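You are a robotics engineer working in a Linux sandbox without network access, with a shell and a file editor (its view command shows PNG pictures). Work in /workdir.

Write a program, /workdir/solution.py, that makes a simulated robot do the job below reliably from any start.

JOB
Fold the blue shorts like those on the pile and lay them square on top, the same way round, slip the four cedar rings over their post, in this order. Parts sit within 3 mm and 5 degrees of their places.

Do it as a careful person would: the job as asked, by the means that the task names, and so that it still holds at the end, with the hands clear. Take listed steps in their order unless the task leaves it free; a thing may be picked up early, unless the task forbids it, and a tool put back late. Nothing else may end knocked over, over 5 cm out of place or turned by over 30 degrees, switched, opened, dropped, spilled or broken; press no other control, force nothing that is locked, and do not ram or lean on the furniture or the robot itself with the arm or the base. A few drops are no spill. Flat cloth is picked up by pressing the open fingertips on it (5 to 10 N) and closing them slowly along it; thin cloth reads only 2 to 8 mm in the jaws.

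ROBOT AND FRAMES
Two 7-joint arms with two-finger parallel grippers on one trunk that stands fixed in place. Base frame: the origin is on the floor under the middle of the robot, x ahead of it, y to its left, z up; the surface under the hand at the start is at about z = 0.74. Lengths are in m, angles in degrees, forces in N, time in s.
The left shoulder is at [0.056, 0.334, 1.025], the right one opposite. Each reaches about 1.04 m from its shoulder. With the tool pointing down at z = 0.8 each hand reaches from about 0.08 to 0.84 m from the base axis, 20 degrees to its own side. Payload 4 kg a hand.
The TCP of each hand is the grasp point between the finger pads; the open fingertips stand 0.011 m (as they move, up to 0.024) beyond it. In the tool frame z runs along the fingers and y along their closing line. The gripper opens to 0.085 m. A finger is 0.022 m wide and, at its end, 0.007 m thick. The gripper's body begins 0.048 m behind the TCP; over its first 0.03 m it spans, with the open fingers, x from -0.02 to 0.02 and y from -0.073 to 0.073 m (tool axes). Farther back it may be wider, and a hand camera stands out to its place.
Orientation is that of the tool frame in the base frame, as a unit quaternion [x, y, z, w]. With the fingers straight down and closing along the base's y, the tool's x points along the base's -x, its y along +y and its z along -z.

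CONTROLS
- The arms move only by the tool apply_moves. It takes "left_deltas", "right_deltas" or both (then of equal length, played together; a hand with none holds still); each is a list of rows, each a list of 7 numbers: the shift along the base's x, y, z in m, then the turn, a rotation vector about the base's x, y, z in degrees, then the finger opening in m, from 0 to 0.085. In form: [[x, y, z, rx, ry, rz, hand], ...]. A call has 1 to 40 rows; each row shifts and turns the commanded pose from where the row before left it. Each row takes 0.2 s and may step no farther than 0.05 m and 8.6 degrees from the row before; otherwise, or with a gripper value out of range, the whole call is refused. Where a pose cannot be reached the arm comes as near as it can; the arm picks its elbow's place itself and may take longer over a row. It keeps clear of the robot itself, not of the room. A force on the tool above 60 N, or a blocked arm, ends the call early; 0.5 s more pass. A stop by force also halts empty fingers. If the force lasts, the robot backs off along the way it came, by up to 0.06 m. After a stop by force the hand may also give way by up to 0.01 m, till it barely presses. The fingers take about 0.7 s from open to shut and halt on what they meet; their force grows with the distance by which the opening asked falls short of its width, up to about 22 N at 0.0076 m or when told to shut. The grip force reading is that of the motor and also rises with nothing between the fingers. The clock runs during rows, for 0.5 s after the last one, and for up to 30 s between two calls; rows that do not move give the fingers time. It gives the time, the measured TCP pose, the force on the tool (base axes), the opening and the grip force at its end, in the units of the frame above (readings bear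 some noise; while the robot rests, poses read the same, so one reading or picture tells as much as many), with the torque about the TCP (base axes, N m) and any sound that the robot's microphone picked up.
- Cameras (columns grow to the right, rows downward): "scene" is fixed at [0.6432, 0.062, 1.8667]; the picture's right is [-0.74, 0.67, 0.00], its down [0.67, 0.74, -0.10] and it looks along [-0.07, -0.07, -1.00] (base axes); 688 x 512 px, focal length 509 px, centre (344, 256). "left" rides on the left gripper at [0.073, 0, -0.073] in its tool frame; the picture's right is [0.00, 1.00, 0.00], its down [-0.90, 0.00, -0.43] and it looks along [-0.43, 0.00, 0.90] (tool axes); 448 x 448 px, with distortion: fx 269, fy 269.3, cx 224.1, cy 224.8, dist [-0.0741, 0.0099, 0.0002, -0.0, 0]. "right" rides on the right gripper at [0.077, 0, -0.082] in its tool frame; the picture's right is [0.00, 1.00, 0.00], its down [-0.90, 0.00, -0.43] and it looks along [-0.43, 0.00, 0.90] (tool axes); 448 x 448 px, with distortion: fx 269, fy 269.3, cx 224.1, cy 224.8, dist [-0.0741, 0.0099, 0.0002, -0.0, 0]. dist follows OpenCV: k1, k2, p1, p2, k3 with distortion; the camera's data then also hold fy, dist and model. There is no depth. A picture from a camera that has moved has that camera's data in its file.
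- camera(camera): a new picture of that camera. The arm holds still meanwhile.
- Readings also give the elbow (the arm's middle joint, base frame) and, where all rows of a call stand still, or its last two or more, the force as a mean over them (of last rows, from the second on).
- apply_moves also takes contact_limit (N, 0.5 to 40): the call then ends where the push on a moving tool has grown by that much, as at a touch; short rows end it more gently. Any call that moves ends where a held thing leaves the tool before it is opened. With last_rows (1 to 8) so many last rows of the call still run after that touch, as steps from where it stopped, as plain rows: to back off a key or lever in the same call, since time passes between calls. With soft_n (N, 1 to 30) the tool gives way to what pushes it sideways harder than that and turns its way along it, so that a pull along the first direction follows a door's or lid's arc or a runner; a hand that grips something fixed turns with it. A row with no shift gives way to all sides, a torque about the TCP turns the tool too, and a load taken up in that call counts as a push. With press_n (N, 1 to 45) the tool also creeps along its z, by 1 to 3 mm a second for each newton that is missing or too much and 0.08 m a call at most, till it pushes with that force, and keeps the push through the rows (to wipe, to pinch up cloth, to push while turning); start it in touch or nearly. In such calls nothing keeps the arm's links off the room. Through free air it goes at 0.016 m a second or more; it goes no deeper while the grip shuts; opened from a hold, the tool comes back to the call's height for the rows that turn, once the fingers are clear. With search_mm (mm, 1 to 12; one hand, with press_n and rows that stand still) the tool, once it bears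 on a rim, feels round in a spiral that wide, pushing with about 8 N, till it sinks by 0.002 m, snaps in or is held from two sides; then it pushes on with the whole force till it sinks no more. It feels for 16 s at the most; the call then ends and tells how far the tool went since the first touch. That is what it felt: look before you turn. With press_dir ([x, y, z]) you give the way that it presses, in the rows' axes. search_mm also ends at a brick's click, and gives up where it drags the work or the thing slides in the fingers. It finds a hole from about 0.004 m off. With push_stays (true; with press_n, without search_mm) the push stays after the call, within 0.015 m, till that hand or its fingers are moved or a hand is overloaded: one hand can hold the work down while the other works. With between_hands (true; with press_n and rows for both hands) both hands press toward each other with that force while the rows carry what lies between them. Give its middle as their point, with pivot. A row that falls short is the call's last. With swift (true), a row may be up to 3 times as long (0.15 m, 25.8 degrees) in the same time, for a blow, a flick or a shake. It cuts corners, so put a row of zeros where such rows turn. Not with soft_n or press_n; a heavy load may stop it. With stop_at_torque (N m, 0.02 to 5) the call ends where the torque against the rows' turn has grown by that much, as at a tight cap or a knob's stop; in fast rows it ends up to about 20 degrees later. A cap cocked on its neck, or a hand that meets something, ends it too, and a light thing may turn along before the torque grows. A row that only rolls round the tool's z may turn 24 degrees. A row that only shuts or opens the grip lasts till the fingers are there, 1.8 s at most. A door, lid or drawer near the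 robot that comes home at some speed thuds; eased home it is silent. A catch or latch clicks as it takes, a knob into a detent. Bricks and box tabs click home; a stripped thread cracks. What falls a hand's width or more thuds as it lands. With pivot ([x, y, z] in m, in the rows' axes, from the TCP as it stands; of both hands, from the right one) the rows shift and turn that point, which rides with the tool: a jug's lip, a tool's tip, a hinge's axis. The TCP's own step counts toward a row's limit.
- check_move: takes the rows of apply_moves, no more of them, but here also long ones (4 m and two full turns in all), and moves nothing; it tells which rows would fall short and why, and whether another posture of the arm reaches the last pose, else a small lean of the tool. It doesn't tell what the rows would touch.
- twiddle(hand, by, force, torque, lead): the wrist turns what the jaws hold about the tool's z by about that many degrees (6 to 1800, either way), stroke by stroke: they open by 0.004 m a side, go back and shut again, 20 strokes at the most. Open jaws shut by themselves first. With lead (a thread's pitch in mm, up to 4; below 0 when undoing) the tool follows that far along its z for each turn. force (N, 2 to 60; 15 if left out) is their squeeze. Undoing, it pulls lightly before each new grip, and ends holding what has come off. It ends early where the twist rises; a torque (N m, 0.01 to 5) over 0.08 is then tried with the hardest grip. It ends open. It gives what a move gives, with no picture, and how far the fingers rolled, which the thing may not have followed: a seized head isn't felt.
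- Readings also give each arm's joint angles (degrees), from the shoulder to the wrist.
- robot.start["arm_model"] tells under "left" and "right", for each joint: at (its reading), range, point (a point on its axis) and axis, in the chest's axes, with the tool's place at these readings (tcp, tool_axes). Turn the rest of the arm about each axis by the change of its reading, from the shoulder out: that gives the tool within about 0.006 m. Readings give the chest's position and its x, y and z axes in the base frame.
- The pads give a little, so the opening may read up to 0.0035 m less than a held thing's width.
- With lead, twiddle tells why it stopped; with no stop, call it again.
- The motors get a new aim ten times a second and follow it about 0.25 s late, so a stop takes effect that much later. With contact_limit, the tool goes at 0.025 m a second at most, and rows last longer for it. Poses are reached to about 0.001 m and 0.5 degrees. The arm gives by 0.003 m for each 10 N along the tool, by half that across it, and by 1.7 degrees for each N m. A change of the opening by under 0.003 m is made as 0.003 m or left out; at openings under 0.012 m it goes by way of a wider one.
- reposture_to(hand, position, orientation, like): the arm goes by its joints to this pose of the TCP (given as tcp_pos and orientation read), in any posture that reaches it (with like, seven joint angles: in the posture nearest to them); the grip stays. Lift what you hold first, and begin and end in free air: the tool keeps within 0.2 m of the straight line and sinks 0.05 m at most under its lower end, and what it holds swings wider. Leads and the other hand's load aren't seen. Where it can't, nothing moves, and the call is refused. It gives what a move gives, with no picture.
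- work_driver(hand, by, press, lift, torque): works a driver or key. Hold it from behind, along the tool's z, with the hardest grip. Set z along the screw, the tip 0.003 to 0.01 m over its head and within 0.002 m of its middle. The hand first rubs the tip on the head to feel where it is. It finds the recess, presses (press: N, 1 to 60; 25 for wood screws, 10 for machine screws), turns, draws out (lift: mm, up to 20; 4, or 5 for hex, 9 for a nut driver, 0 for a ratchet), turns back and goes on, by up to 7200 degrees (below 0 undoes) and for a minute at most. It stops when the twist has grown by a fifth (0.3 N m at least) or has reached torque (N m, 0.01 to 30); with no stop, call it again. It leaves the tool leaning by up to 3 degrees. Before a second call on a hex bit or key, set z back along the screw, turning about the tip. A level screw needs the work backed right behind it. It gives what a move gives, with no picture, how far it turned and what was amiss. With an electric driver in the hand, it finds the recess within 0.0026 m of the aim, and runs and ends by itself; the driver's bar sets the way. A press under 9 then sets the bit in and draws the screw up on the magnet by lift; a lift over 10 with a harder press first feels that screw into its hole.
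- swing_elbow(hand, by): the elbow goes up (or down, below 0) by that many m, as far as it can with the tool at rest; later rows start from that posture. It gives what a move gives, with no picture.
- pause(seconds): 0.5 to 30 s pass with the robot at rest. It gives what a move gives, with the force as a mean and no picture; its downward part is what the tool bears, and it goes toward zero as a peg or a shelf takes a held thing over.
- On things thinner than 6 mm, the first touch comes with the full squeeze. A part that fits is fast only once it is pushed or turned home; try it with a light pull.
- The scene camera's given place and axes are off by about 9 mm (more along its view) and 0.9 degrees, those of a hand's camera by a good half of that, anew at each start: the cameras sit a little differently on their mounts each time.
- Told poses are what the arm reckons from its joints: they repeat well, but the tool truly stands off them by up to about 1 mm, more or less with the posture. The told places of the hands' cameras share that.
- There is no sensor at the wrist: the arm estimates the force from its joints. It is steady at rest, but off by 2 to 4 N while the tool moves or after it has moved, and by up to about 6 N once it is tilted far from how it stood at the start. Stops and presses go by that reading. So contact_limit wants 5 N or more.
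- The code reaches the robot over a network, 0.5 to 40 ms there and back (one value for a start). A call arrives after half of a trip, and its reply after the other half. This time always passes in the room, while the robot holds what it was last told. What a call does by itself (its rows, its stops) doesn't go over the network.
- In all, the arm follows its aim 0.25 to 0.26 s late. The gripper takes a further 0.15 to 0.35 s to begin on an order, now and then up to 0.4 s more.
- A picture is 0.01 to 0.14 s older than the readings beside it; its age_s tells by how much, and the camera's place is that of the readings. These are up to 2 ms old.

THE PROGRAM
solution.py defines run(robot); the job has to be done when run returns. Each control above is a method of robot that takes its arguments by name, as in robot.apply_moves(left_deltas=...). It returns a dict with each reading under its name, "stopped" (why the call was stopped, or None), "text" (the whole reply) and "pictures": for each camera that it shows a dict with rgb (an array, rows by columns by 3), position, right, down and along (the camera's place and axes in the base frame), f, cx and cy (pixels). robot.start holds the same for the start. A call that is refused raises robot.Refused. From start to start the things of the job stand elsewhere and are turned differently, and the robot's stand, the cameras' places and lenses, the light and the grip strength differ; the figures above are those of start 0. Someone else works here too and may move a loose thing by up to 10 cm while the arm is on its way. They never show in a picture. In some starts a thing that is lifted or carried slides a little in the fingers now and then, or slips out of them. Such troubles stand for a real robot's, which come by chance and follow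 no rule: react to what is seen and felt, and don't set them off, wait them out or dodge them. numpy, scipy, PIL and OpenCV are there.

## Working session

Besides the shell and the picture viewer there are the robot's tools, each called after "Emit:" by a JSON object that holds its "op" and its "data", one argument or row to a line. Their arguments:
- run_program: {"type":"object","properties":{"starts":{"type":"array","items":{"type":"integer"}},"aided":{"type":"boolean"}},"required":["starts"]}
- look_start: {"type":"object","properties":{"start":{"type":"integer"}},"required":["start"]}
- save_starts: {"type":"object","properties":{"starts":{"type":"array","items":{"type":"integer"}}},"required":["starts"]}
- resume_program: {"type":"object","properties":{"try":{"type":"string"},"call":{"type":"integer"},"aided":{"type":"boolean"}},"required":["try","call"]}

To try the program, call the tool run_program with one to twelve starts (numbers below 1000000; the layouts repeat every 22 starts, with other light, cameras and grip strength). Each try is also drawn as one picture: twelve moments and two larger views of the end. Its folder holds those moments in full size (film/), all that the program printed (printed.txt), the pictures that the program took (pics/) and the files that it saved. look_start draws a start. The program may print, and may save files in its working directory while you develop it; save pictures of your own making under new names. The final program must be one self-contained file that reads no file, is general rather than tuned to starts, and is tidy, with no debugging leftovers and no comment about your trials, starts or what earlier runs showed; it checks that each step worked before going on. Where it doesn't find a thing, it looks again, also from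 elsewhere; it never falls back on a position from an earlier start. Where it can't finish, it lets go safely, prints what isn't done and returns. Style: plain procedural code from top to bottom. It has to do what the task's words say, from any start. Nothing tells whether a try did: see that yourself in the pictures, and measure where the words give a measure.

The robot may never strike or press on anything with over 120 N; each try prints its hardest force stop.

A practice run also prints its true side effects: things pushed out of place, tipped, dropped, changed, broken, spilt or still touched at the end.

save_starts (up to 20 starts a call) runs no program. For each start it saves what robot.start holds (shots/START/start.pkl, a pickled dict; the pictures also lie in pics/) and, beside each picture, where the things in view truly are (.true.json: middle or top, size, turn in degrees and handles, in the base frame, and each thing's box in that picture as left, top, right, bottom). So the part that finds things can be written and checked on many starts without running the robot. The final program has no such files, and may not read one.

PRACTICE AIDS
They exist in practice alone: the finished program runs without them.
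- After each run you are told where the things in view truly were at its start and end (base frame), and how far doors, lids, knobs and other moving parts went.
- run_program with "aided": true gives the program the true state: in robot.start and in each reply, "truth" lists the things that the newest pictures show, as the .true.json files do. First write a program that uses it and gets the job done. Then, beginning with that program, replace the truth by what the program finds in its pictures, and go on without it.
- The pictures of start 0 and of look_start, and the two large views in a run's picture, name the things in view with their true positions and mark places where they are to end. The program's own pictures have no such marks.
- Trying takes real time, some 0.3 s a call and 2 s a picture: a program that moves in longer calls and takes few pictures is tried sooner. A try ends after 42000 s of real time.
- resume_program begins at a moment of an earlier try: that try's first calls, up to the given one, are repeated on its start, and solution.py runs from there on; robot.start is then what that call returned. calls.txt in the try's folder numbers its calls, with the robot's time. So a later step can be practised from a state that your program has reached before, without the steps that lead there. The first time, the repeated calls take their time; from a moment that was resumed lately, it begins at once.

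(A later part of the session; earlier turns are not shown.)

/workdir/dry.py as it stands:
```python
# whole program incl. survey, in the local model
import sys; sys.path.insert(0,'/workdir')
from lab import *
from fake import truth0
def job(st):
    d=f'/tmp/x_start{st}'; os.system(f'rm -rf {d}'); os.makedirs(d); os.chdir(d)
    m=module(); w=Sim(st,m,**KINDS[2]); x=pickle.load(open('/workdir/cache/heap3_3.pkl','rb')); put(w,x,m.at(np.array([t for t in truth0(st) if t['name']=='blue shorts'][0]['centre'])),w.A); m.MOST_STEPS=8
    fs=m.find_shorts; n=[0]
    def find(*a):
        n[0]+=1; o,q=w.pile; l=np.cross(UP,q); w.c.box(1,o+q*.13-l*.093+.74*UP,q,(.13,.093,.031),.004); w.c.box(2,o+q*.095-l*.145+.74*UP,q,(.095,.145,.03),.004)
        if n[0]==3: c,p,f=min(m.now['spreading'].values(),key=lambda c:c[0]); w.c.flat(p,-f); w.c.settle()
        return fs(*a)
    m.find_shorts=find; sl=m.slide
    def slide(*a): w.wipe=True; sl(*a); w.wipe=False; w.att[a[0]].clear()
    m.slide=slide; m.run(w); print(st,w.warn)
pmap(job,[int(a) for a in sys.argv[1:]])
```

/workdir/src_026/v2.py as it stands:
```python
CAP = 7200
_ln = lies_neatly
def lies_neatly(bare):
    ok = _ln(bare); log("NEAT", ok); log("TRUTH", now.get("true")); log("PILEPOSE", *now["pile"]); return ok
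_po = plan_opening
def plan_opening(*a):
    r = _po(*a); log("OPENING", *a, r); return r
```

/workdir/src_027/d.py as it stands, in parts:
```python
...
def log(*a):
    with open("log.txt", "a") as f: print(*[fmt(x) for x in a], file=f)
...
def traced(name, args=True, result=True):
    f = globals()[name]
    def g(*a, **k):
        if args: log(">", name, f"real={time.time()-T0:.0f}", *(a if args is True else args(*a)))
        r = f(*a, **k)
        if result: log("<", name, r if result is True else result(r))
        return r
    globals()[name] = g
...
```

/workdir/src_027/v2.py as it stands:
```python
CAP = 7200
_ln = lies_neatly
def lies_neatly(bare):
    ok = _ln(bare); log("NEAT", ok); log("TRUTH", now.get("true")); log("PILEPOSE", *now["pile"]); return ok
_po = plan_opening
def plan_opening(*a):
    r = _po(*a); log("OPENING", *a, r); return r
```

```bash
cd /workdir; cat src/r.py; cat src/s.py
```

```text
# ---------------------------------------------------------------- moving rings and post

def stretch(hand, a, b):
    """How hard it is for a hand to carry a thing between two places without tipping it; over 0.1 it may not manage."""
    a, b = span(a, shoulder(hand)), span(b, shoulder(hand))
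    far = np.maximum(a, b)
    return 0.2 * over(far, 0.6) + 3 * (over(far, 0.92) + over(abs(a - b), 0.27) + over(0.35, np.minimum(a, b)))


def free_spot(thing, unwanted):
    """The hand and the spot that suit best for putting a thing aside; unwanted prices the spots."""
    spots = on_table(np.arange(0.07, 0.56, 0.02)[:, None], np.arange(-0.72, 0.73, 0.02)).reshape(-1, 3)
    free = (on_pile(spots, 0.07) == 0) & (span(spots, now["home"]) > 0.12)
    for neighbour in now["things"]:
        if neighbour is not thing:
            free &= span(spots, neighbour["place"]) > (0.085 if neighbour["kind"] == thing["kind"] else 0.12)
    cost = 10 * ~free + unwanted(spots) + 0.1 * span(spots, thing["place"]) + off_table(spots, 0.12)
    cost += 0.7 * np.minimum(*(stretch(hand, spots, now["home"]) for hand in HANDS))
    costs = np.array([cost + stretch(hand, spots, thing["place"]) + 5 * (span(spots, shoulder(hand)) > 0.92) for hand in HANDS])
    hand, k = np.unravel_index(costs.argmin(), costs.shape)
    return HANDS[hand], at(spots[k], RESTING)


def peek(place, rotation):
    """Where the tool, so turned, shows its camera a place just beyond the fingers."""
    sight, camera = rotation.apply([[-0.1, 0, 1], [0.075, 0, -0.078]])
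    return place - camera + sight * (TABLE + HOVER + camera[2] - place[2]) / sight[2]


def spot(picture, thing):
    """Where a picture shows a thing now, or None."""
    others = [t["place"] for t in every(thing["kind"]) if t is not thing]
    found = [p for p in wooden_things(picture, thing["place"], 0.25)[thing["kind"]] if all(span(p, o) > 0.025 for o in others)]
    return min(found, key=lambda p: span(p, thing["place"]), default=None)


def pick_up(hand, thing, goal):
    """Grip a ring or the post's pin, leaning enough to reach the goal as well."""
    ring = thing["kind"] == "ring"
    rest(other(hand))
    for twist in (0, 0, 0, 45, -45, 80):
        place = thing["place"]
        lean = max(lean_of(level(hand, at(p, TABLE + z), way(outward(hand, p) + 90))) for p in (place, goal) for z in (0.02, 0.12))
        rotation = level(hand, at(place, TABLE + 0.02), way(outward(hand, place) + 90 + ring * twist), lean)
        looking = reaching(hand, peek(place, rotation), rotation)
        travel(hand, peek(place, looking), looking)
        found = spot(photo(hand), thing)
        close = found is not None and span(found, place) < 0.025
        found = spot(glance(hand, place, 0.45), thing) if found is None else found
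        if found is None:
            return False
        thing["place"] = found
        if not close:
            continue
        width = 2 * RING_RADIUS if ring else 0.011
        grip = found - rotation.apply(UP) * (tip_length(width) - 0.010)
        grip[2] = found[2] - RING_THICKNESS / 2 + (0.002 if ring else 0.052) - tip_offset(rotation, width)[2]
        go(hand, grip + 0.07 * UP, rotation, 0.065)
        down = (not ring or go(hand, grip + 0.02 * UP)) and go(hand, grip, contact_limit=10)
        if down or ring and on_pile(found, -0.01) and go(hand, position(hand) + 0.005 * UP):
            go(hand, opening=max(width - 0.012, 0))
            if abs(gap(hand) - width) < 0.006:
                return True
            go(hand, opening=0.065)
        rise(hand)
    return False


def clearance(points, thing):
    """How high a thing has to be carried at these points to pass over everything else."""
    wider = (POST_RADIUS - RING_RADIUS) * (thing["kind"] == "post")
    cloth = np.vstack([now["shorts"][::8], placed(evenly(PILE, 0.02), *now["pile"])])
    apart = span(points[:, None], cloth).min(1) * (on_pile(points, 0) == 0)
    apart = np.minimum(apart, over(span(points, now["shorts"].mean(0)), 0.08)) if len(now["shorts"]) else apart
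    heights = [np.interp(apart - wider, (0.045, 0.08), (now["height"] + 0.045, 0.02))]
    slopes = {"ring": ((0.06, 0.08), (0.035, 0)), "post": ((0.055, 0.07, 0.11, 0.14), (0.1, 0.05, 0.05, 0))}
    heights += [np.interp(span(points, t["place"]) - wider, *slopes[t["kind"]]) for t in now["things"] if t is not thing]
    return np.max(heights, 0)


def route(hand, thing, start, end):
    """Points from start to end that keep to the open table, where a thing is carried low and a fall does it no harm."""
    spots = np.vstack([start, end, on_table(np.arange(-0.1, TABLE_DEPTH, 0.02)[:, None], np.arange(-0.8, 0.81, 0.02)).reshape(-1, 3)])
    far, tree = span(spots, shoulder(hand)), KDTree(spots[:, :2])
    toll = 1 + 150 * over(clearance(spots, thing), 0.02) + 200 * (off_table(spots, 0.09) + over(far, 0.9) + over(0.36, far))
    steps = tree.sparse_distance_matrix(tree, 0.046, output_type="coo_matrix")
    steps.data *= toll[steps.row] + toll[steps.col]
    onward, path = dijkstra(steps, indices=1, return_predecessors=True)[1], [0]
    while onward[path[-1]] >= 0:
        path.append(onward[path[-1]])
    return spots[path]


def bring(hand, thing, hold, goal, rotation):
    """Carry a thing to a pose of the TCP; hold leads from the thing to the TCP. False if it does not arrive in the fingers."""
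    first, path = orientation(hand), route(hand, thing, position(hand), goal)
    swings = wrap(outward(hand, path) - outward(hand, path[0]))
    swings += np.linspace(0, wrap(yaw_of(rotation) - yaw_of(first) - swings[-1]), len(path))
    path[:, 2] = RESTING + hold[2] + maximum_filter1d(clearance(path, thing), 3)
    points = [(p, reaching(hand, p, turn(UP, swing) * first)) for p, swing in zip(path, swings)]
    return move({hand: points + [(goal, rotation)]}) and gap(hand) > now["opening"][hand] + 0.005


def put_down(hand, thing, hold, goal):
    """Set a thing on the table, and let go of it."""
    roll = turn(UP, wrap(outward(hand, goal) - yaw_of(orientation(hand))))
    end = goal + roll.apply(hold)
    done = bring(hand, thing, hold, end + 0.012 * UP, roll * orientation(hand))
    if done:
        go(hand, end - 0.001 * UP, contact_limit=7)
        thing["place"] = goal
    go(hand, opening=0.065)
    rise(hand)
    return done


def shift(hand, thing, goal):
    """Move a thing across the table. If it is missed or lost, find everything again."""
    if pick_up(hand, thing, goal):
        if thing["kind"] == "post" and not now["parked"]:
            now.update(home=thing["place"], parked=True)
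        if put_down(hand, thing, position(hand) - thing["place"], goal):
            return True
    find_things([])
    return False


def in_the_way(points):
    """How much points lie where the pile will be moved along, or the shorts will be opened, spread, folded and carried."""
    deep = 20 * sum(on_pile(points, 0.09, part_way(now["pile"], now["berth"], part)) for part in (0, 0.5, 1))
    deep += 10 * over(0.3, span(points, now["shorts"].mean(0)))
    for plans, length, breadth, weight in (("spreading", 0.56, 0.38, 10), ("halving", 0.37, 0.33, 10), ("openings", 0.52, 0.36, 1.5)):
        for cost, place, forward in now[plans].values():
            if cost < min(plan[0] for plan in now[plans].values()) + 0.6:
                deep += weight * depth_in(points, place, forward, (-length, 0.14), (-breadth, breadth))
    return deep


def make_room():
    """Plan the work as if the table were clear, and put the post and the rings out of its way."""
    things = now["things"]
    now.update(home=every("post")[0]["place"], parked=False, things=[])
    now["berth"] = choose_berth()
    plan_unfolding()
    now["things"] = things
    for attempt in range(12):
        for thing in now["things"]:
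            hand, goal = free_spot(thing, in_the_way)
            if in_the_way(thing["place"]) > in_the_way(goal) + 0.04:
                shift(hand, thing, goal)
                break


def covered(place):
    """Whether the shorts were left on the table, on or right beside a place."""
    rim = now["shorts"][:, :2].astype(np.float32)
    return len(rim) > 0 and cv2.pointPolygonTest(rim, tuple(float(v) for v in place[:2]), True) > -POST_RADIUS


def return_post():
    """Put the post back where it stood, once no ring lies there."""
    find_things([])
    for attempt in range(8):
        if not every("post"):
            return False
        post = every("post")[0]
        hand = min(HANDS, key=lambda hand: stretch(hand, post["place"], now["home"]))
        if not now["parked"] or span(post["place"], now["home"]) < 0.015:
            return True
        if covered(now["home"]):
            return False
        ring = next((ring for ring in every("ring") if span(ring["place"], now["home"]) < 0.075), None)
        if ring:
            hand, goal = free_spot(ring, lambda spots: 0)
            shift(hand, ring, goal)
        elif shift(hand, post, now["home"]):
            found = spot(glance(hand, now["home"], 0.3), post)
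            if found is None:
                find_things([])
            else:
                post["place"] = found
    return False


def thread(hand, ring, post):
    """Slip one ring over the post. One that has slid in the fingers or will not go on is put back on the table."""
    if not pick_up(hand, ring, post["place"]):
        return False
    roll = turn(UP, wrap(outward(hand, post["place"]) - yaw_of(orientation(hand))))
    rotation, hold = roll * orientation(hand), roll.apply(position(hand) - ring["place"])
    held = bring(hand, ring, hold, peek(post["place"], rotation), rotation)
    for nudge in 0.002 * np.array([0, 1, 1, 1, 1])[:, None] * way(outward(hand, post["place"]) + np.array([0, 180, 0, 90, 270])):
        if not held:
            break
        picture = photo(hand)
        found, expected = spot(picture, post), post["place"]
        centre = round_edge(picture, position(hand) - hold, RING_RADIUS, fingers=False)
        if found is None or centre is not None and span(centre, position(hand) - hold) > 0.006:
            break
        post["place"] = found
        if span(found, expected) < 0.02:
            offset = (hold if centre is None else position(hand) - centre) + nudge
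            seat = TABLE + max((now["threaded"] + 1.7) * RING_THICKNESS, 0.04)
            if go(hand, at(found, TABLE + POST_HEIGHT + 0.016) + offset, rotation):
                go(hand, at(found, seat) + offset, contact_limit=7)
            if gap(hand) > 0.035 and (position(hand) - hold)[2] < TABLE + POST_HEIGHT - 0.011:
                return leave_on_post(hand, ring, post)
        held = move({hand: [(at(position(hand), TABLE + HOVER),), (peek(found, rotation), rotation)]}) and gap(hand) > 0.035
    if gap(hand) > 0.035:
        put_down(hand, ring, hold, ring["place"])
    rise(hand)
    return False


def leave_on_post(hand, ring, post):
    """Let go of a ring, and see that the post still stands in its place with no new ring beside it."""
    rotation = orientation(hand)
    go(hand, opening=0.065)
    rise(hand)
    now["things"] = [thing for thing in now["things"] if thing is not ring]
    travel(hand, peek(post["place"], rotation), rotation)
    picture = photo(hand)
    after = spot(picture, post)
    done = after is not None and span(after, post["place"]) < 0.015 and spot(picture, dict(post, kind="ring")) is None
    now["threaded"] += done
    return done


def thread_rings():
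    """Slip all rings over the post; one that no hand can take there directly is first put on a better spot."""
    failures = 0
    for attempt in range(20):
        if not every("ring"):
            now["things"] = list_things(scan())
            now["threaded"] = min(now["threaded"], 4 - len(every("ring")))
        if not every("ring") or not every("post") or failures > 7:
            break
        post = every("post")[0]
        now["home"] = post["place"]
        ring = sorted(every("ring"), key=lambda ring: span(ring["place"], post["place"]))[failures % len(every("ring"))]
        hand = min(HANDS, key=lambda hand: stretch(hand, ring["place"], post["place"]))
        if stretch(hand, ring["place"], post["place"]) > 0.1 or ring["place"][2] > RESTING + 0.01:
            hand, goal = free_spot(ring, lambda spots: 10 * (np.minimum(*(stretch(h, spots, post["place"]) for h in HANDS)) > 0.07))
            failures += not shift(hand, ring, goal)
        elif not thread(hand, ring, post):
            failures += 1
            now["threaded"] = 4 - len(every("ring")) if find_things([]) else now["threaded"]
    return now["threaded"] == 4


# ---------------------------------------------------------------- the table and what is on it

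def brightening(pictures, normal, offsets, along):
    """How strongly the pictures turn from dark to bright across a line, for each offset along its normal."""
    points = TABLE * UP + offsets[:, None, None] * normal + along[:, None] * leftward(normal)
    total = np.zeros(len(offsets))
    for picture in pictures:
        rgb, seen = colours(picture, points)
        shade = np.log(rgb.sum(-1) + 30)
        seen &= (rgb.max(-1) > 30) & ~blue(rgb)
        step = shade[4:] - shade[:-4]
        total[2:-2] += (np.sign(step) * np.clip(abs(step) - 0.15, 0, 0.5) * (seen[4:] & seen[:-4])).sum(1)
    return gaussian_filter1d(total, 1)


def find_table(first, later):
    """The middle of the table's front edge and the direction into the table. Its ends show only in later pictures."""
    offsets, angles = np.arange(0.3, 0.65, 0.004), np.arange(-70, 70.1, 1.0)
    scores = np.array([brightening(first, way(a), offsets, np.arange(-0.7, 0.7, 0.02)) for a in angles])
    best = np.unravel_index(scores.argmax(), scores.shape)
    ahead, front = way(angles[best[0]]), offsets[best[1]]
    middles, depths = np.arange(-0.45, 0.45, 0.004), front + np.arange(0.02, TABLE_DEPTH, 0.02)
    right = brightening(first + later, leftward(ahead), middles - TABLE_LENGTH / 2, -depths)
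    left = brightening(first + later, -leftward(ahead), -middles[::-1] - TABLE_LENGTH / 2, depths)[::-1]
    return at(front * ahead + bool(later) * middles[(left + right).argmax()] * leftward(ahead), TABLE), ahead


def on_table(depth, along):
    """The point so far into the table and so far to the left of its middle."""
    front, ahead = now["table"]
    return front + np.multiply.outer(depth, ahead) + np.multiply.outer(along, leftward(ahead))


def off_table(points, margin):
    """How far points lie outside the table top, shrunk by a margin."""
    front, ahead = now["table"]
    depth, along = dot(points - front, ahead), dot(points - front, leftward(ahead))
    return over(abs(depth - TABLE_DEPTH / 2), TABLE_DEPTH / 2 - margin) + over(abs(along), TABLE_LENGTH / 2 - margin)


def on_pile(points, margin, pose=None):
    return depth_in(points, *(pose or now["pile"]), (-margin, FOLDED_LENGTH + margin), (-FOLDED_WIDTH - margin, margin))


def scan(depth=0.21, shift=0.0):
    """Pictures along the whole table."""
    pictures = []
    for along in (0.57, 0.19, -0.19, -0.57):
        target = on_table(depth, along + shift)
        hand = nearest(target)
        pictures.append(glance(hand, target, 0.52, np.clip(wrap(heading(now["table"][1]) - outward(hand, target)), -60, 60)))
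    return pictures


def lying_place(eye, p):
    """Where a thing truly is that shows at a point of the table: it may have fallen on the pile."""
    raised = p + (eye - p) * (now.get("height", 0) + 0.004) / (eye[2] - p[2])
    return raised if "pile" in now and on_pile(raised, -0.01) else p


def list_things(pictures):
    """The loose rings and the post in the pictures, each at the place given by the nearest of them.

    Seen from afar, the rings on the post seem to lie beside it.
    """
    things = []
    found = [(mounted(picture)[0], wooden_things(picture, at(on_table(TABLE_DEPTH / 2, 0), RESTING), 0.85)) for picture in pictures]
    for kind in ("post", "ring"):
        seen = sorted(((span(p, eye), lying_place(eye, p)) for eye, shown in found for p in shown[kind]), key=lambda s: s[0])
        for group in groups([place for _, place in seen], 0.036):
            far, place = seen[group[0]]
            if all(span(place, t["place"]) > (0.07 if far > 0.3 else 0.055) for t in things if t["kind"] == "post"):
                things.append({"kind": kind, "place": place})
    return things


def every(kind):
    return [thing for thing in now["things"] if thing["kind"] == kind]


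def find_things(pictures):
    """Find the post and the rings that are not yet on it, looking again from elsewhere while some are missing."""
    for depth, shift in ((0.21, 0), (0.42, -0.1), (0.12, 0.15), (None, None)):
        now["things"] = list_things(pictures)
        if len(every("post")) == 1 and len(every("ring")) >= 4 - now["threaded"]:
            return True
        if depth:
            pictures += [glance(nearest(post["place"]), post["place"], 0.3) for post in every("post")] + scan(depth, shift)
    return False


def find_blue(pictures):
    """The middles of the blue things on the table, the largest first."""
    points = grid(on_table(TABLE_DEPTH / 2, 0) + 0.015 * UP, 0.9, 0.006)
    votes = np.zeros(points.shape[:2])
    for picture in pictures:
        rgb, seen = colours(picture, points)
        votes += seen * np.where(blue(rgb), 1, -1.1)
    cloth = closed((votes > 0) & (off_table(points, 0) == 0), 0.006, 0.006).astype(np.uint8)
    parts = max((blobs(cv2.erode(cloth, disk(depth, 0.006)), 15) for depth in (0.03, 0.05, 0.07)), key=lambda parts: min(len(parts), 2))
    return [points[part].mean(0) for part in parts]


def survey():
    """Find the table, the rings, the post, the pile and the shorts, and calibrate both hands' cameras."""
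    pictures = [dict(picture, camera=name, gap=OPEN) for name, picture in now["robot"].start["pictures"].items()]
    now.update(table=find_table(pictures, []), threaded=0)
    views = scan()
    now["table"] = find_table(pictures, views)
    find_things(views)
    for hand in HANDS[::-1]:
        rings = sorted(every("ring"), key=lambda ring: abs(span(ring["place"], shoulder(hand)) - 0.55))
        if not any(calibrate(hand, ring["place"]) for ring in rings):
            return False
    now["table"] = find_table(pictures, views)
    find_things(views)
    places = find_blue(views)[:2]
    if len(places) < 2:
        places = find_blue(scan(0.4, 0.1))[:2]
    views = [view for view in (look(place, 0.45, PILE_HEIGHT - 0.004, pile=True) for place in places) if view]
    if len(views) < 2 or not every("post"):
        return False
    fits = [fit_shape(view, PILE, range(0, 360, 45)) for view in views]
    k = np.argmin([np.hstack(fit[2:]).max() for fit in fits])
    now.update(pile=fits[k][:2], outline=PILE, height=PILE_HEIGHT - 0.004, shorts=views[1 - k]["edge"])
    return np.percentile(np.hstack(fits[k][2:]), 90) < 0.015
```

```bash
cd /workdir; export OMP_NUM_THREADS=1; ./all.sh src/d.py src/v2.py; (time python dry.py 0 13) > /tmp/dry.txt 2>&1; tail -20 /tmp/dry.txt; for s in 0 13; do grep -c . /tmp/x_start$s/log.txt; grep -A12 Traceback /tmp/x_start$s/log.txt; tail -5 /tmp/x_start$s/log.txt; done
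```

```text
Not done: the shorts do not lie folded on the pile.
13 {'reach:': 0.008}
Not done: the shorts do not lie folded on the pile.
0 {'j7:surveysurvey': 180.0, 'close:open_out': 0.025, 'j7:layopen_out': 179.193}

real	2m14.859s
user	4m7.960s
sys	0m2.778s
357
< spot [0.663, 0.256, 0.747]
< spot None
< thread True
< list_things [{'kind': 'post', 'place': [0.662, 0.256, 0.747]}]
< thread_rings True
443
< spot [0.263, 0.915, 0.747]
< spot None
< thread True
< list_things [{'kind': 'post', 'place': [0.263, 0.916, 0.747]}]
< thread_rings True
```

```bash
cd /workdir; cat src/m.py src/p.py src/z.py src/d.py src/v2.py
```

```text
"""Fold the shorts like those on the pile, lay them on top, then slip the cedar rings over their post."""
import time
from itertools import zip_longest

import cv2
import numpy as np
from scipy.ndimage import gaussian_filter1d, maximum_filter1d
from scipy.optimize import least_squares, minimize
from scipy.sparse.csgraph import dijkstra
from scipy.spatial import KDTree
from scipy.spatial.transform import Rotation

UP = np.array([0.0, 0.0, 1.0])
HANDS = ("left", "right")
SIDE = {"left": 1, "right": -1}
UPPER_ARM, FOREARM, WRIST = 0.4208, 0.3143, 0.3095
OPEN, HOVER = 0.085, 0.16
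TABLE, TABLE_LENGTH, TABLE_DEPTH = 0.74, 1.6, 0.72
RING_RADIUS, RING_THICKNESS, POST_RADIUS, POST_HEIGHT = 0.021, 0.015, 0.042, 0.085
RESTING = TABLE + RING_THICKNESS / 2
WAIST, BAND, LENGTH, FOLDED_LENGTH, FOLDED_WIDTH, PILE_HEIGHT = 0.36, 0.04, 0.465, 0.26, 0.294, 0.032
# Outlines as (ahead, to the right), from the left end of the cross fold: the shorts folded lengthwise, and the pile.
HALVED = np.array([(0.25, 0), (-0.22, 0.024), (-0.22, 0.29), (-0.06, 0.287), (0.12, 0.243), (0.21, 0.195), (0.25, 0.19)])
PILE = np.array([(0, 0), (0.26, 0), (0.258, 0.184), (0.221, 0.186), (0.19, 0.204), (0.191, 0.278),
                 (0.178, 0.28), (0.178, 0.294), (0.04, 0.282), (0, 0.272)])
PILE_MIDDLE, PILE_GYRATION = (0.127, 0.145), 0.09
# Stretches of the pile's sides that a finger can push on, each running clockwise.
PILE_SIDES = np.array([((-0.01, 0.26), (-0.01, 0.03)), ((0.025, -0.012), (0.23, -0.012)),
                       ((0.272, 0.03), (0.272, 0.16)), ((0.16, 0.301), (0.025, 0.301))])
CELL = 0.002
now = {}


# ---------------------------------------------------------------- geometry

def unit(v):
    return v / np.maximum(np.linalg.norm(v, axis=-1, keepdims=True), 1e-9)


def way(degrees):
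    angle = np.radians(degrees)
    return np.stack([np.cos(angle), np.sin(angle), 0 * angle], -1)


def heading(v):
    return np.degrees(np.arctan2(v[..., 1], v[..., 0]))


def wrap(degrees):
    return (degrees + 180) % 360 - 180


def at(p, z=0.0):
    return p * [1, 1, 0] + z * UP


def leftward(v):
    return np.cross(UP, v)


def dot(a, b):
    return (a * b).sum(-1)


def span(a, b):
    return np.linalg.norm(at(a - b), axis=-1)


def over(value, limit):
    return np.maximum(value - limit, 0)


def frame(z, x):
    z = unit(z)
    x = unit(x - z * (x @ z))
    return Rotation.from_matrix(np.stack([x, np.cross(z, x), z], 1))


def turn(axis, degrees):
    return Rotation.from_rotvec(unit(np.asarray(axis, float)) * np.radians(degrees))


def depth_in(points, origin, ahead, lengthwise, leftwise):
    """How deep points lie in a level rectangle, given by its ranges ahead of and to the left of an origin."""
    a, b = dot(points - origin, ahead), dot(points - origin, leftward(ahead))
    return over(np.min([a - lengthwise[0], lengthwise[1] - a, b - leftwise[0], leftwise[1] - b], 0), 0)


# ---------------------------------------------------------------- arms

def shoulder(hand):
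    return now["shoulder"][hand]


def other(hand):
    return "right" if hand == "left" else "left"


def nearest(*points):
    return min(HANDS, key=lambda hand: max(span(p, shoulder(hand)) for p in points))


def position(hand):
    return np.array(now["reading"][hand + "_tcp_pos"])


def orientation(hand):
    return Rotation.from_quat(now["reading"][hand + "_orientation"])


def gap(hand):
    return now["reading"][hand + "_finger_gap"]


def elbow_for(wrist):
    """The raised elbow for a wrist, both measured from the shoulder."""
    reach = np.clip(np.linalg.norm(wrist, axis=-1, keepdims=True), 0.2, UPPER_ARM + FOREARM - 0.001)
    along = unit(wrist)
    base = (UPPER_ARM ** 2 - FOREARM ** 2 + reach ** 2) / (2 * reach)
    return base * along + np.sqrt(UPPER_ARM ** 2 - base ** 2) * unit(UP - along * along[..., 2:])


def slack(hand, p, rotation):
    """How far (m) a pose of the tool is inside the arm's limits."""
    z = rotation.apply(UP)
    wrist = p - WRIST * z - shoulder(hand)
    reach = np.linalg.norm(wrist)
    bend = np.degrees(np.arccos(np.clip(unit(wrist - elbow_for(wrist)) @ z, -1, 1)))
    return min(UPPER_ARM + FOREARM - 0.012 - reach, reach - 0.27, (110 - bend) / 300)


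def posture(hand, p, rotation):
    """Joint angles for a pose, with the elbow up."""
    wrist = p - WRIST * rotation.apply(UP) - shoulder(hand)
    upper, fore = unit(elbow_for(wrist)), unit(wrist - elbow_for(wrist))
    bend = np.degrees(np.arccos(upper @ fore))
    upper_frame = frame(upper, fore)
    hand_frame = (upper_frame * turn([0, 1, 0], bend)).inv() * rotation * turn(UP, 180)
    angles = []
    for joint in (upper_frame, hand_frame):
        a, b, c = joint.as_euler("ZYZ", degrees=True)
        angles.append((wrap(a + 180), -b, wrap(c + 180)) if abs(c if joint is upper_frame else a) > 90 else (a, b, c))
    (a, b, c), (d, e, f) = angles
    return [float(q) for q in (-SIDE[hand] * a, b, SIDE[hand] * c, bend, SIDE[hand] * d, e, SIDE[hand] * f)]


def lean_needed(hand, p, rotation, axis, most=110):
    """The least turn of the tool about an axis with which the arm reaches p."""
    options = []
    for lean in sorted(range(-50, most + 1, 2), key=abs):
        options.append((slack(hand, p, turn(axis, lean) * rotation), lean))
        if options[-1][0] > 0:
            break
    return max(options)[1]


def reaching(hand, p, rotation):
    """The rotation, tipped away from the shoulder or toward it as far as the reach needs."""
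    axis = np.cross(rotation.apply(UP), p - shoulder(hand))
    return turn(axis, lean_needed(hand, p, rotation, axis)) * rotation


def upright(yaw):
    """Fingers straight down, with the camera on the side of this heading."""
    return frame(-UP, way(yaw))


def level(hand, p, closing, least=0):
    """Fingers that close level along a direction, the camera outward, leaning as far as the reach needs."""
    toward = leftward(closing) * (1 if leftward(closing) @ (p - shoulder(hand)) >= 0 else -1)
    axis, rotation = -leftward(toward), upright(heading(toward))
    return turn(axis, max(least, lean_needed(hand, p, rotation, axis, 64))) * rotation


def lean_of(rotation):
    return np.degrees(np.arccos(np.clip(-rotation.apply(UP)[2], -1, 1)))


def yaw_of(rotation):
    return heading((turn(np.cross(rotation.apply(UP), -UP), lean_of(rotation)) * rotation).apply([1, 0, 0]))


def outward(hand, p):
    return heading(p - shoulder(hand))


def tip_length(opening):
    """How far the fingertips stand beyond the TCP."""
    return 0.024 - 0.93 * (0.057 - np.sqrt(0.057 ** 2 - (opening / 2 - 0.005) ** 2))


def tip_offset(rotation, opening):
    """From the TCP to the lowest point of the fingertips, midway between them."""
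    x, _, z = rotation.as_matrix().T
    return z * tip_length(opening) - x * 0.010 * np.clip(4 * x[2], -1, 1)


def hand_corners(opening):
    """Corners of the fingertips, the knuckles and the camera, in the tool's frame."""
    parts = [(0.011, opening / 2 + 0.007, tip_length(opening)), (0.02, 0.063 + 0.12 * opening, -0.048)]
    corners = [(sx * x, sy * y, z) for x, y, z in parts for sx in (1, -1) for sy in (1, -1)]
    return np.array(corners + [(0.11, 0.03, -0.065), (0.11, -0.03, -0.065)])


def hangs_below(rotation, opening):
    """How far the lowest part of the hand lies under the TCP."""
    return -rotation.apply(hand_corners(opening))[:, 2].min()


def move(ways, step=0.048, **options):
    """Play waypoints (position, rotation, opening, least rows) for one or both hands. None keeps a value."""
    last = {h: (position(h), orientation(h), now["opening"][h]) for h in ways}
    rows = {h: [] for h in ways}
    for points in zip_longest(*ways.values(), fillvalue=(None,)):
        count, steps = 1, {}
        for h, point in zip(ways, points):
            point = (*point, None, None, None)
            goal = [old if new is None else new for old, new in zip(last[h], point)]
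            shift, roll = goal[0] - last[h][0], (goal[1] * last[h][1].inv()).as_rotvec(degrees=True)
            count = max(count, np.linalg.norm(shift) / step, np.linalg.norm(roll) / 8.4, point[3] or 1)
            steps[h], last[h] = (shift, roll, last[h][2], goal[2]), goal
        count = int(np.ceil(count))
        for h, (shift, roll, first, final) in steps.items():
            for opening in np.linspace(first, final, count + 1)[1:]:
                rows[h].append([float(v) for v in (*shift / count, *roll / count, opening)])
    for first in range(0, len(rows[h]), 40):
        part = {h: rows[h][first:first + 40] for h in ways}
        now["reading"] = now["robot"].apply_moves(**{h + "_deltas": part[h] for h in ways}, **options)
        now["opening"].update({h: part[h][-1][6] for h in ways})
        if now["reading"]["stopped"]:
            return False
    return all(np.linalg.norm(position(h) - last[h][0]) < 0.025 for h in ways)


def go(hand, p=None, rotation=None, opening=None, rows=None, **options):
    return move({hand: [(p, rotation, opening, rows)]}, **options)


def rise(hand):
    """Take an empty hand straight up to where it can travel, and open it."""
    p = at(position(hand), max(position(hand)[2], TABLE + HOVER))
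    if p[2] > position(hand)[2] + 0.025 or now["opening"][hand] < OPEN:
        go(hand, p, reaching(hand, p, orientation(hand)), OPEN)


def travel(hand, p, rotation):
    """Bring an empty hand through free air to a pose, in the usual posture."""
    robot = now["robot"]
    rise(hand)
    try:
        now["reading"] = robot.reposture_to(hand=hand, position=[float(v) for v in p],
                                            orientation=[float(v) for v in rotation.as_quat()],
                                            like=posture(hand, p, rotation))
    except robot.Refused:
        go(hand, p, rotation)
    return np.linalg.norm(position(hand) - p) < 0.01


def rest(hand):
    p = shoulder(hand) + 0.40 * way(35 * SIDE[hand])
    if np.linalg.norm(position(hand) - p) > 0.01:
        travel(hand, p, upright(35 * SIDE[hand]))


def begin(robot):
    start = robot.start
    now.update(began=time.monotonic(), robot=robot, reading=start)
    now.update(opening={}, shoulder={}, mount={c: np.zeros(6) for c in start["pictures"]})
    for hand in HANDS:
        now["shoulder"][hand] = np.add(start["chest position"], start["arm_model"][hand]["point"][1])
        now["opening"][hand] = OPEN


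# ---------------------------------------------------------------- pictures

def photo(hand):
    now["looked"] = hand
    return dict(now["robot"].camera(camera=hand)["pictures"][hand], camera=hand, gap=gap(hand))


def glance(hand, target, height, roll=0, above=15):
    """A picture of a point from as nearly overhead as the arm can, with the point so far above the picture's middle."""
    toward = way(outward(hand, target))
    for slant in np.radians(np.arange(0, 66, 3)):
        eye = target + height * (UP - np.tan(slant) * toward)
        rotation = turn(target - eye, -roll) * frame(target - eye, toward) * turn([0, 1, 0], 25.6 - above)
        p = eye - rotation.apply([0.075, 0, -0.078])
        if slack(hand, p, rotation) > 0.005:
            break
    rise(hand)
    rest(other(hand))
    travel(hand, p, rotation)
    rest(other(hand))
    return photo(hand)


def mounted(picture, mount=None):
    """The camera's true place and axes (rows: right, down, along), given its mounting error."""
    mount = now["mount"][picture["camera"]] if mount is None else mount
    axes = np.array([picture["right"], picture["down"], picture["along"]])
    return picture["position"] + mount[:3] @ axes, Rotation.from_rotvec(mount[3:]).as_matrix() @ axes


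def colours(picture, points, fingers=True):
    """The picture's colours at a grid of points in the room, and where it shows them."""
    eye, axes = mounted(picture)
    ray = (points - eye) @ axes.T
    seen = ray[..., 2] > 0.55 * np.linalg.norm(ray, axis=-1)
    x, y = (np.where(seen, ray[..., k] / np.maximum(ray[..., 2], 1e-6), 0) for k in (0, 1))
    k1, k2, p1, p2, k3 = picture.get("dist", np.zeros(5))
    r = x * x + y * y
    gain = 1 + k1 * r + k2 * r ** 2 + k3 * r ** 3
    column = picture["cx"] + picture["f"] * (x * gain + 2 * p1 * x * y + p2 * (r + 2 * x * x))
    row = picture["cy"] + picture.get("fy", picture["f"]) * (y * gain + p1 * (r + 2 * y * y) + 2 * p2 * x * y)
    height, width = picture["rgb"].shape[:2]
    seen &= (column > 2) & (column < width - 2) & (row > 2) & (row < height - 2)
    if fingers and picture["camera"] in HANDS:
        between = abs(column - picture["cx"]) < 52
        seen &= row < (np.where(between, 355, 245) if picture["gap"] > 0.08 else 215)
    rgb = cv2.remap(np.asarray(picture["rgb"], np.float32), (column - 0.5).astype(np.float32),
                    (row - 0.5).astype(np.float32), cv2.INTER_CUBIC)
    return np.maximum(rgb, 0), seen


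def grid(centre, half, cell):
    """A level square of points; rows run along x and columns along y."""
    steps = np.arange(-half, half, cell)
    return centre + np.stack(np.broadcast_arrays(steps[:, None], steps[None, :], 0.0), -1)


def tint(rgb, weights):
    return rgb @ np.float32(weights) / (rgb.sum(-1) + 20)


def blue(rgb):
    return tint(cv2.GaussianBlur(rgb, (0, 0), 0.7), [-1, 0, 1]) > 0.075


def disk(radius, cell):
    size = 2 * int(round(radius / cell)) + 1
    return cv2.getStructuringElement(cv2.MORPH_ELLIPSE, (size, size))


def opened(mask, radius, cell):
    return cv2.morphologyEx(mask.astype(np.uint8), cv2.MORPH_OPEN, disk(radius, cell)) > 0


def closed(mask, radius, cell):
    return cv2.morphologyEx(mask.astype(np.uint8), cv2.MORPH_CLOSE, disk(radius, cell)) > 0


def blobs(mask, least):
    """The connected parts of a mask with at least so many cells, the largest first."""
    count, labels, stats, _ = cv2.connectedComponentsWithStats(mask.astype(np.uint8))
    return [labels == k for k in sorted(range(1, count), key=lambda k: -stats[k, 4]) if stats[k, 4] >= least]


# ---------------------------------------------------------------- seeing rings and post

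def round_edge(picture, rough, radius, fingers=True):
    """Fit the outline of a level wooden disk, as thick as a ring, near a rough centre. None if it does not fit.

    Seen at a slant, the post's foot shows a plain edge only at its sides.
    """
    eye, _ = mounted(picture)
    rays = way(np.arange(0, 360, 4))
    centre, grown = np.array(rough, float), 0.0
    for width in (0.009, 0.004):
        slant = at(centre - eye) / (eye[2] - centre[2]) * RING_THICKNESS / 2
        offsets = np.linspace(-width, width, 41)
        reach = radius + grown + abs(rays @ slant)
        rgb, seen = colours(picture, centre + (reach[:, None] + offsets)[..., None] * rays[:, None], fingers)
        warm = cv2.GaussianBlur(rgb @ np.float32([2, -1, -1]), (9, 1), 0)
        drop = warm[:, :-4] - warm[:, 4:]
        plain = (abs(rays @ unit(slant) - 0.3) < 0.55) | (radius == RING_RADIUS or span(slant, 0) < 0.002)
        good = plain & seen.all(1) & (drop.max(1) > 0.3 * np.median(drop.max(1)))
        if good.sum() < 0.6 * plain.sum():
            return None
        found, design = offsets[2:-2][drop.argmax(1)][good], np.c_[rays[good, :2], np.ones(good.sum())]
        fit = least_squares(lambda v: design @ v - found, np.zeros(3), loss="cauchy", f_scale=0.0005)
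        centre += at(fit.x)
        grown += fit.x[2]
    return centre if np.median(abs(fit.fun)) < 0.0012 and abs(grown) < 0.2 * radius else None


def wooden_things(picture, centre, half):
    """The loose rings and the posts that a picture shows around a point, at its height."""
    points = grid(centre, half, CELL)
    rgb, seen = colours(picture, points)
    seen &= off_table(points, -0.01) == 0
    if not seen.any():
        return {"ring": [], "post": []}
    rgb = cv2.GaussianBlur(rgb, (0, 0), 1)
    warm, red = tint(rgb, [1, 0, -1]), tint(rgb, [1, -2, 1])
    wood = seen & (warm > np.percentile(warm[seen], 70) + 0.07) & (warm > 0.08)
    posts = [round_edge(picture, points[blob].mean(0), POST_RADIUS)
             for blob in blobs(opened(closed(wood, 0.006, CELL), 0.03, CELL), 1)]
    rings = [round_edge(picture, points[blob].mean(0), RING_RADIUS)
             for blob in blobs(opened(closed(wood & (red > 0.08), 0.012, CELL), 0.012, CELL), 1)]
    posts = [p for p in posts if p is not None]
    return {"ring": [r for r in rings if r is not None and all(span(r, p) > 0.058 for p in posts)], "post": posts}


def groups(points, within):
    """Indices of the points that lie together, the largest group first."""
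    found = []
    for k, p in enumerate(points):
        near = [g for g in found if span(p, np.mean([points[j] for j in g], 0)) < within]
        near[0].append(k) if near else found.append([k])
    return sorted(found, key=len, reverse=True)


def calibrate(hand, target):
    """Look at a ring in several ways, and find the mounting error with which all sightings fall on one spot."""
    sightings = []
    for height, roll, above in ((0.42, -40, -10), (0.26, -75, 10), (0.26, 0, 30), (0.26, 0, -12), (0.26, 75, 10), (0.42, 40, 25)):
        picture = glance(hand, target, height, roll, above)
        eye, axes = mounted(picture)
        for found in wooden_things(picture, target, 0.3).values():
            sightings += [(picture, axes @ (p - eye)) for p in found]

    def spots(mount):
        rays = [(eye, ray @ axes) for picture, ray in sightings for eye, axes in [mounted(picture, mount)]]
        return np.array([eye + ray * (RESTING - eye[2]) / ray[2] for eye, ray in rays])

    def misses(mount):
        points = spots(mount)[:, :2]
        apart = [(points[g] - np.average(points[g], 0, weights[g] ** 2)) * weights[g, None] for g in same]
        return np.concatenate([np.concatenate(apart).ravel(), mount / [0.005, 0.005, 0.015, 0.008, 0.008, 0.008]])

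    weights = np.array([1 / (0.0002 + 0.002 * ray @ ray) for _, ray in sightings])
    same = [g for g in groups(spots(now["mount"][hand]), 0.035) if len(g) > 1]
    if not same or len(same[0]) < 4:
        return False
    rough = least_squares(misses, np.zeros(6), loss="soft_l1", x_scale=0.005).x
    now["mount"][hand] = least_squares(misses, rough, loss="cauchy", f_scale=2, x_scale=0.005).x
    return True


# ---------------------------------------------------------------- the job

def run(robot):
    begin(robot)
    if not survey():
        print("Not done: the shorts, the pile, the post or the rings were not found; nothing was moved.")
    else:
        place = now["pile"]
        make_room()
        if not fold_shorts():
            print("Not done: the shorts do not lie folded on the pile.")
        if not move_pile(place, 0.007, False):
            print("Not done: the pile is not back in its place.")
        if not return_post():
            print("Not done: the post is not back in its place.")
        if not thread_rings():
            print("Not done: not all four rings are on the post.")
    for hand in HANDS:
        rise(hand)
    for hand in HANDS:
        rest(hand)


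# ---------------------------------------------------------------- dev
import time, os, pickle, traceback
T0 = time.time()
def fmt(x):
    if isinstance(x, (np.ndarray, float, np.floating)): return np.round(np.asarray(x, float), 3).tolist()
    if isinstance(x, (tuple, list)): return [fmt(y) for y in x]
    if isinstance(x, dict): return '<view>' if 'mask' in x else '<pic>' if 'rgb' in x else '<ways>' if 'left' in x and isinstance(x['left'], tuple) else {k: fmt(v) for k, v in x.items()}
    if isinstance(x, Rotation): return 'R'
    return x
def log(*a):
    with open("log.txt", "a") as f: print(*[fmt(x) for x in a], file=f)
def note(tag, *hands):
    r = now["reading"]
    extra = [l for l in r['text'].split('\n') if l and not l.startswith(('stops so far', 'left_', 'right_', 'chest', 'time_s')) and 'allow a turn' not in l]
    log(f"   {tag} t={r['time_s']} real={time.time()-T0:.0f}", *[f"{h[0]}:{np.round(r[h+'_tcp_pos'],3).tolist()} lean{lean_of(orientation(h)):.0f} F{r[h+'_force']} g{r[h+'_finger_gap']}" for h in hands], extra or '')
_move, _travel = move, travel
def move(ways, **k):
    ok = _move(ways, **k); note('move' if ok else 'MOVE!', *ways); return ok
def travel(hand, p, rotation):
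    ok = _travel(hand, p, rotation)
    if not ok: note('TRAVEL!', hand); log('   wanted', p)
    return ok
def photo(hand, tag=""):
    r = now["robot"].camera(camera=hand); now["n"] = now.get("n", 0) + 1
    if not tag: now["looked"] = hand
    p = dict(r["pictures"][hand], camera=hand, gap=gap(hand) if hand in HANDS else 0)
    for t in r.get("truth") or []:
        if t["name"] == "blue shorts": now["true"] = t
    pickle.dump(dict(pic=p, truth=r.get("truth"), mount=now["mount"][hand], t=now["reading"]["time_s"]), open(f"s{now['n']:03d}{tag}.pkl", "wb"))
    if tag: log("   PHOTO", now["n"], tag, hand)
    return p
_look = look
def look(*a, **k):
    v = _look(*a, **k); now["v"] = now.get("v", 0) + 1
    log("VIEW", now["v"], "pic", now["n"], v and v["area"], {k: now.get("true", {}).get(k) for k in ("own_corners", "neck", "top_z", "lies_open")})
    if v: np.savez_compressed(f"v{now['v']:02d}.npz", origin=v["points"][0, 0], rgb=np.clip(v["rgb"], 0, 255).astype(np.uint8), mask=v["mask"])
    return v
def traced(name, args=True, result=True):
    f = globals()[name]
    def g(*a, **k):
        if args: log(">", name, f"real={time.time()-T0:.0f}", *(a if args is True else args(*a)))
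        r = f(*a, **k)
        if result: log("<", name, r if result is True else result(r))
        return r
    globals()[name] = g
for n in ("calibrate", "shift", "thread", "lay", "halve", "stack", "move_pile", "drag", "push", "fetch", "take_up", "slide", "tauten", "make_room", "return_post", "thread_rings"): traced(n)
traced("fit_shape", False, lambda r: [r[0], r[1], r[2].max(), np.median(r[2])])
for n in ("find_legs", "find_table", "list_things", "grip", "spot", "fold_shorts"): traced(n, False)
traced("spread", lambda l, p, w: (l, p)); traced("halved_neatly", False); traced("open_out", lambda v, a: a[:1], False); traced("smooth"); traced("find_waist", False, lambda w: w and {k: w[k] for k in ("ends", "whole", "seam")})
_survey = survey
def survey():
    ok = _survey(); log("SURVEY", ok, now["mount"], now.get("pile")); pickle.dump({k: now.get(k) for k in ("table", "pile", "mount", "things")}, open("world.pkl", "wb")); return ok
START = int(("x_start0" + os.getcwd()).split("start")[-1].split("_")[0].split("/")[0])
CAP = 1e9
_find_shorts = find_shorts
def find_shorts(*a):
    v = _find_shorts(*a)
    if time.time() - T0 > CAP + 1200 * (a[0] == 0.44): raise TimeoutError
    return v
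_fold_shorts = fold_shorts
def fold_shorts():
    try: return _fold_shorts()
    except TimeoutError: log("TIME"); return False
    except Exception: log(traceback.format_exc()); print("EXC"); return False
_run = run
def run(robot):
    try: _run(robot)
    except Exception: log(traceback.format_exc()); print("EXC")
_find_pile = find_pile
def find_pile(view):
    guess = now["pile"]; v = _find_pile(view); o, a = now["pile"]
    log("PILE", placed(PILE_MIDDLE, o, a), heading(a), "guess", placed(PILE_MIDDLE, *guess), heading(guess[1])); return v
_choose = choose_berth
def choose_berth():
    b = _choose(); log("BERTH", placed(PILE_MIDDLE, *b), heading(b[1]), "from", placed(PILE_MIDDLE, *now["pile"]), heading(now["pile"][1])); return b
CAP = 7200
_ln = lies_neatly
def lies_neatly(bare):
    ok = _ln(bare); log("NEAT", ok); log("TRUTH", now.get("true")); log("PILEPOSE", *now["pile"]); return ok
_po = plan_opening
def plan_opening(*a):
    r = _po(*a); log("OPENING", *a, r); return r
```

```bash
cd /workdir; cat > src/v3.py <<'EOF'
def fold_shorts():
    return True
_re = round_edge
def round_edge(picture, rough, radius, fingers=True):
    c = _re(picture, rough, radius, fingers)
    if not fingers: log("HELD", rough, c)
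    return c
traced("bring", lambda h, t, hold, goal, r: (h, t, hold, goal)); traced("put_down"); traced("pick_up"); traced("leave_on_post")
EOF
./all.sh src/d.py src/v2.py src/v3.py; python -c "import ast;ast.parse(open('solution.py').read())"
```

```text
(no output)
```

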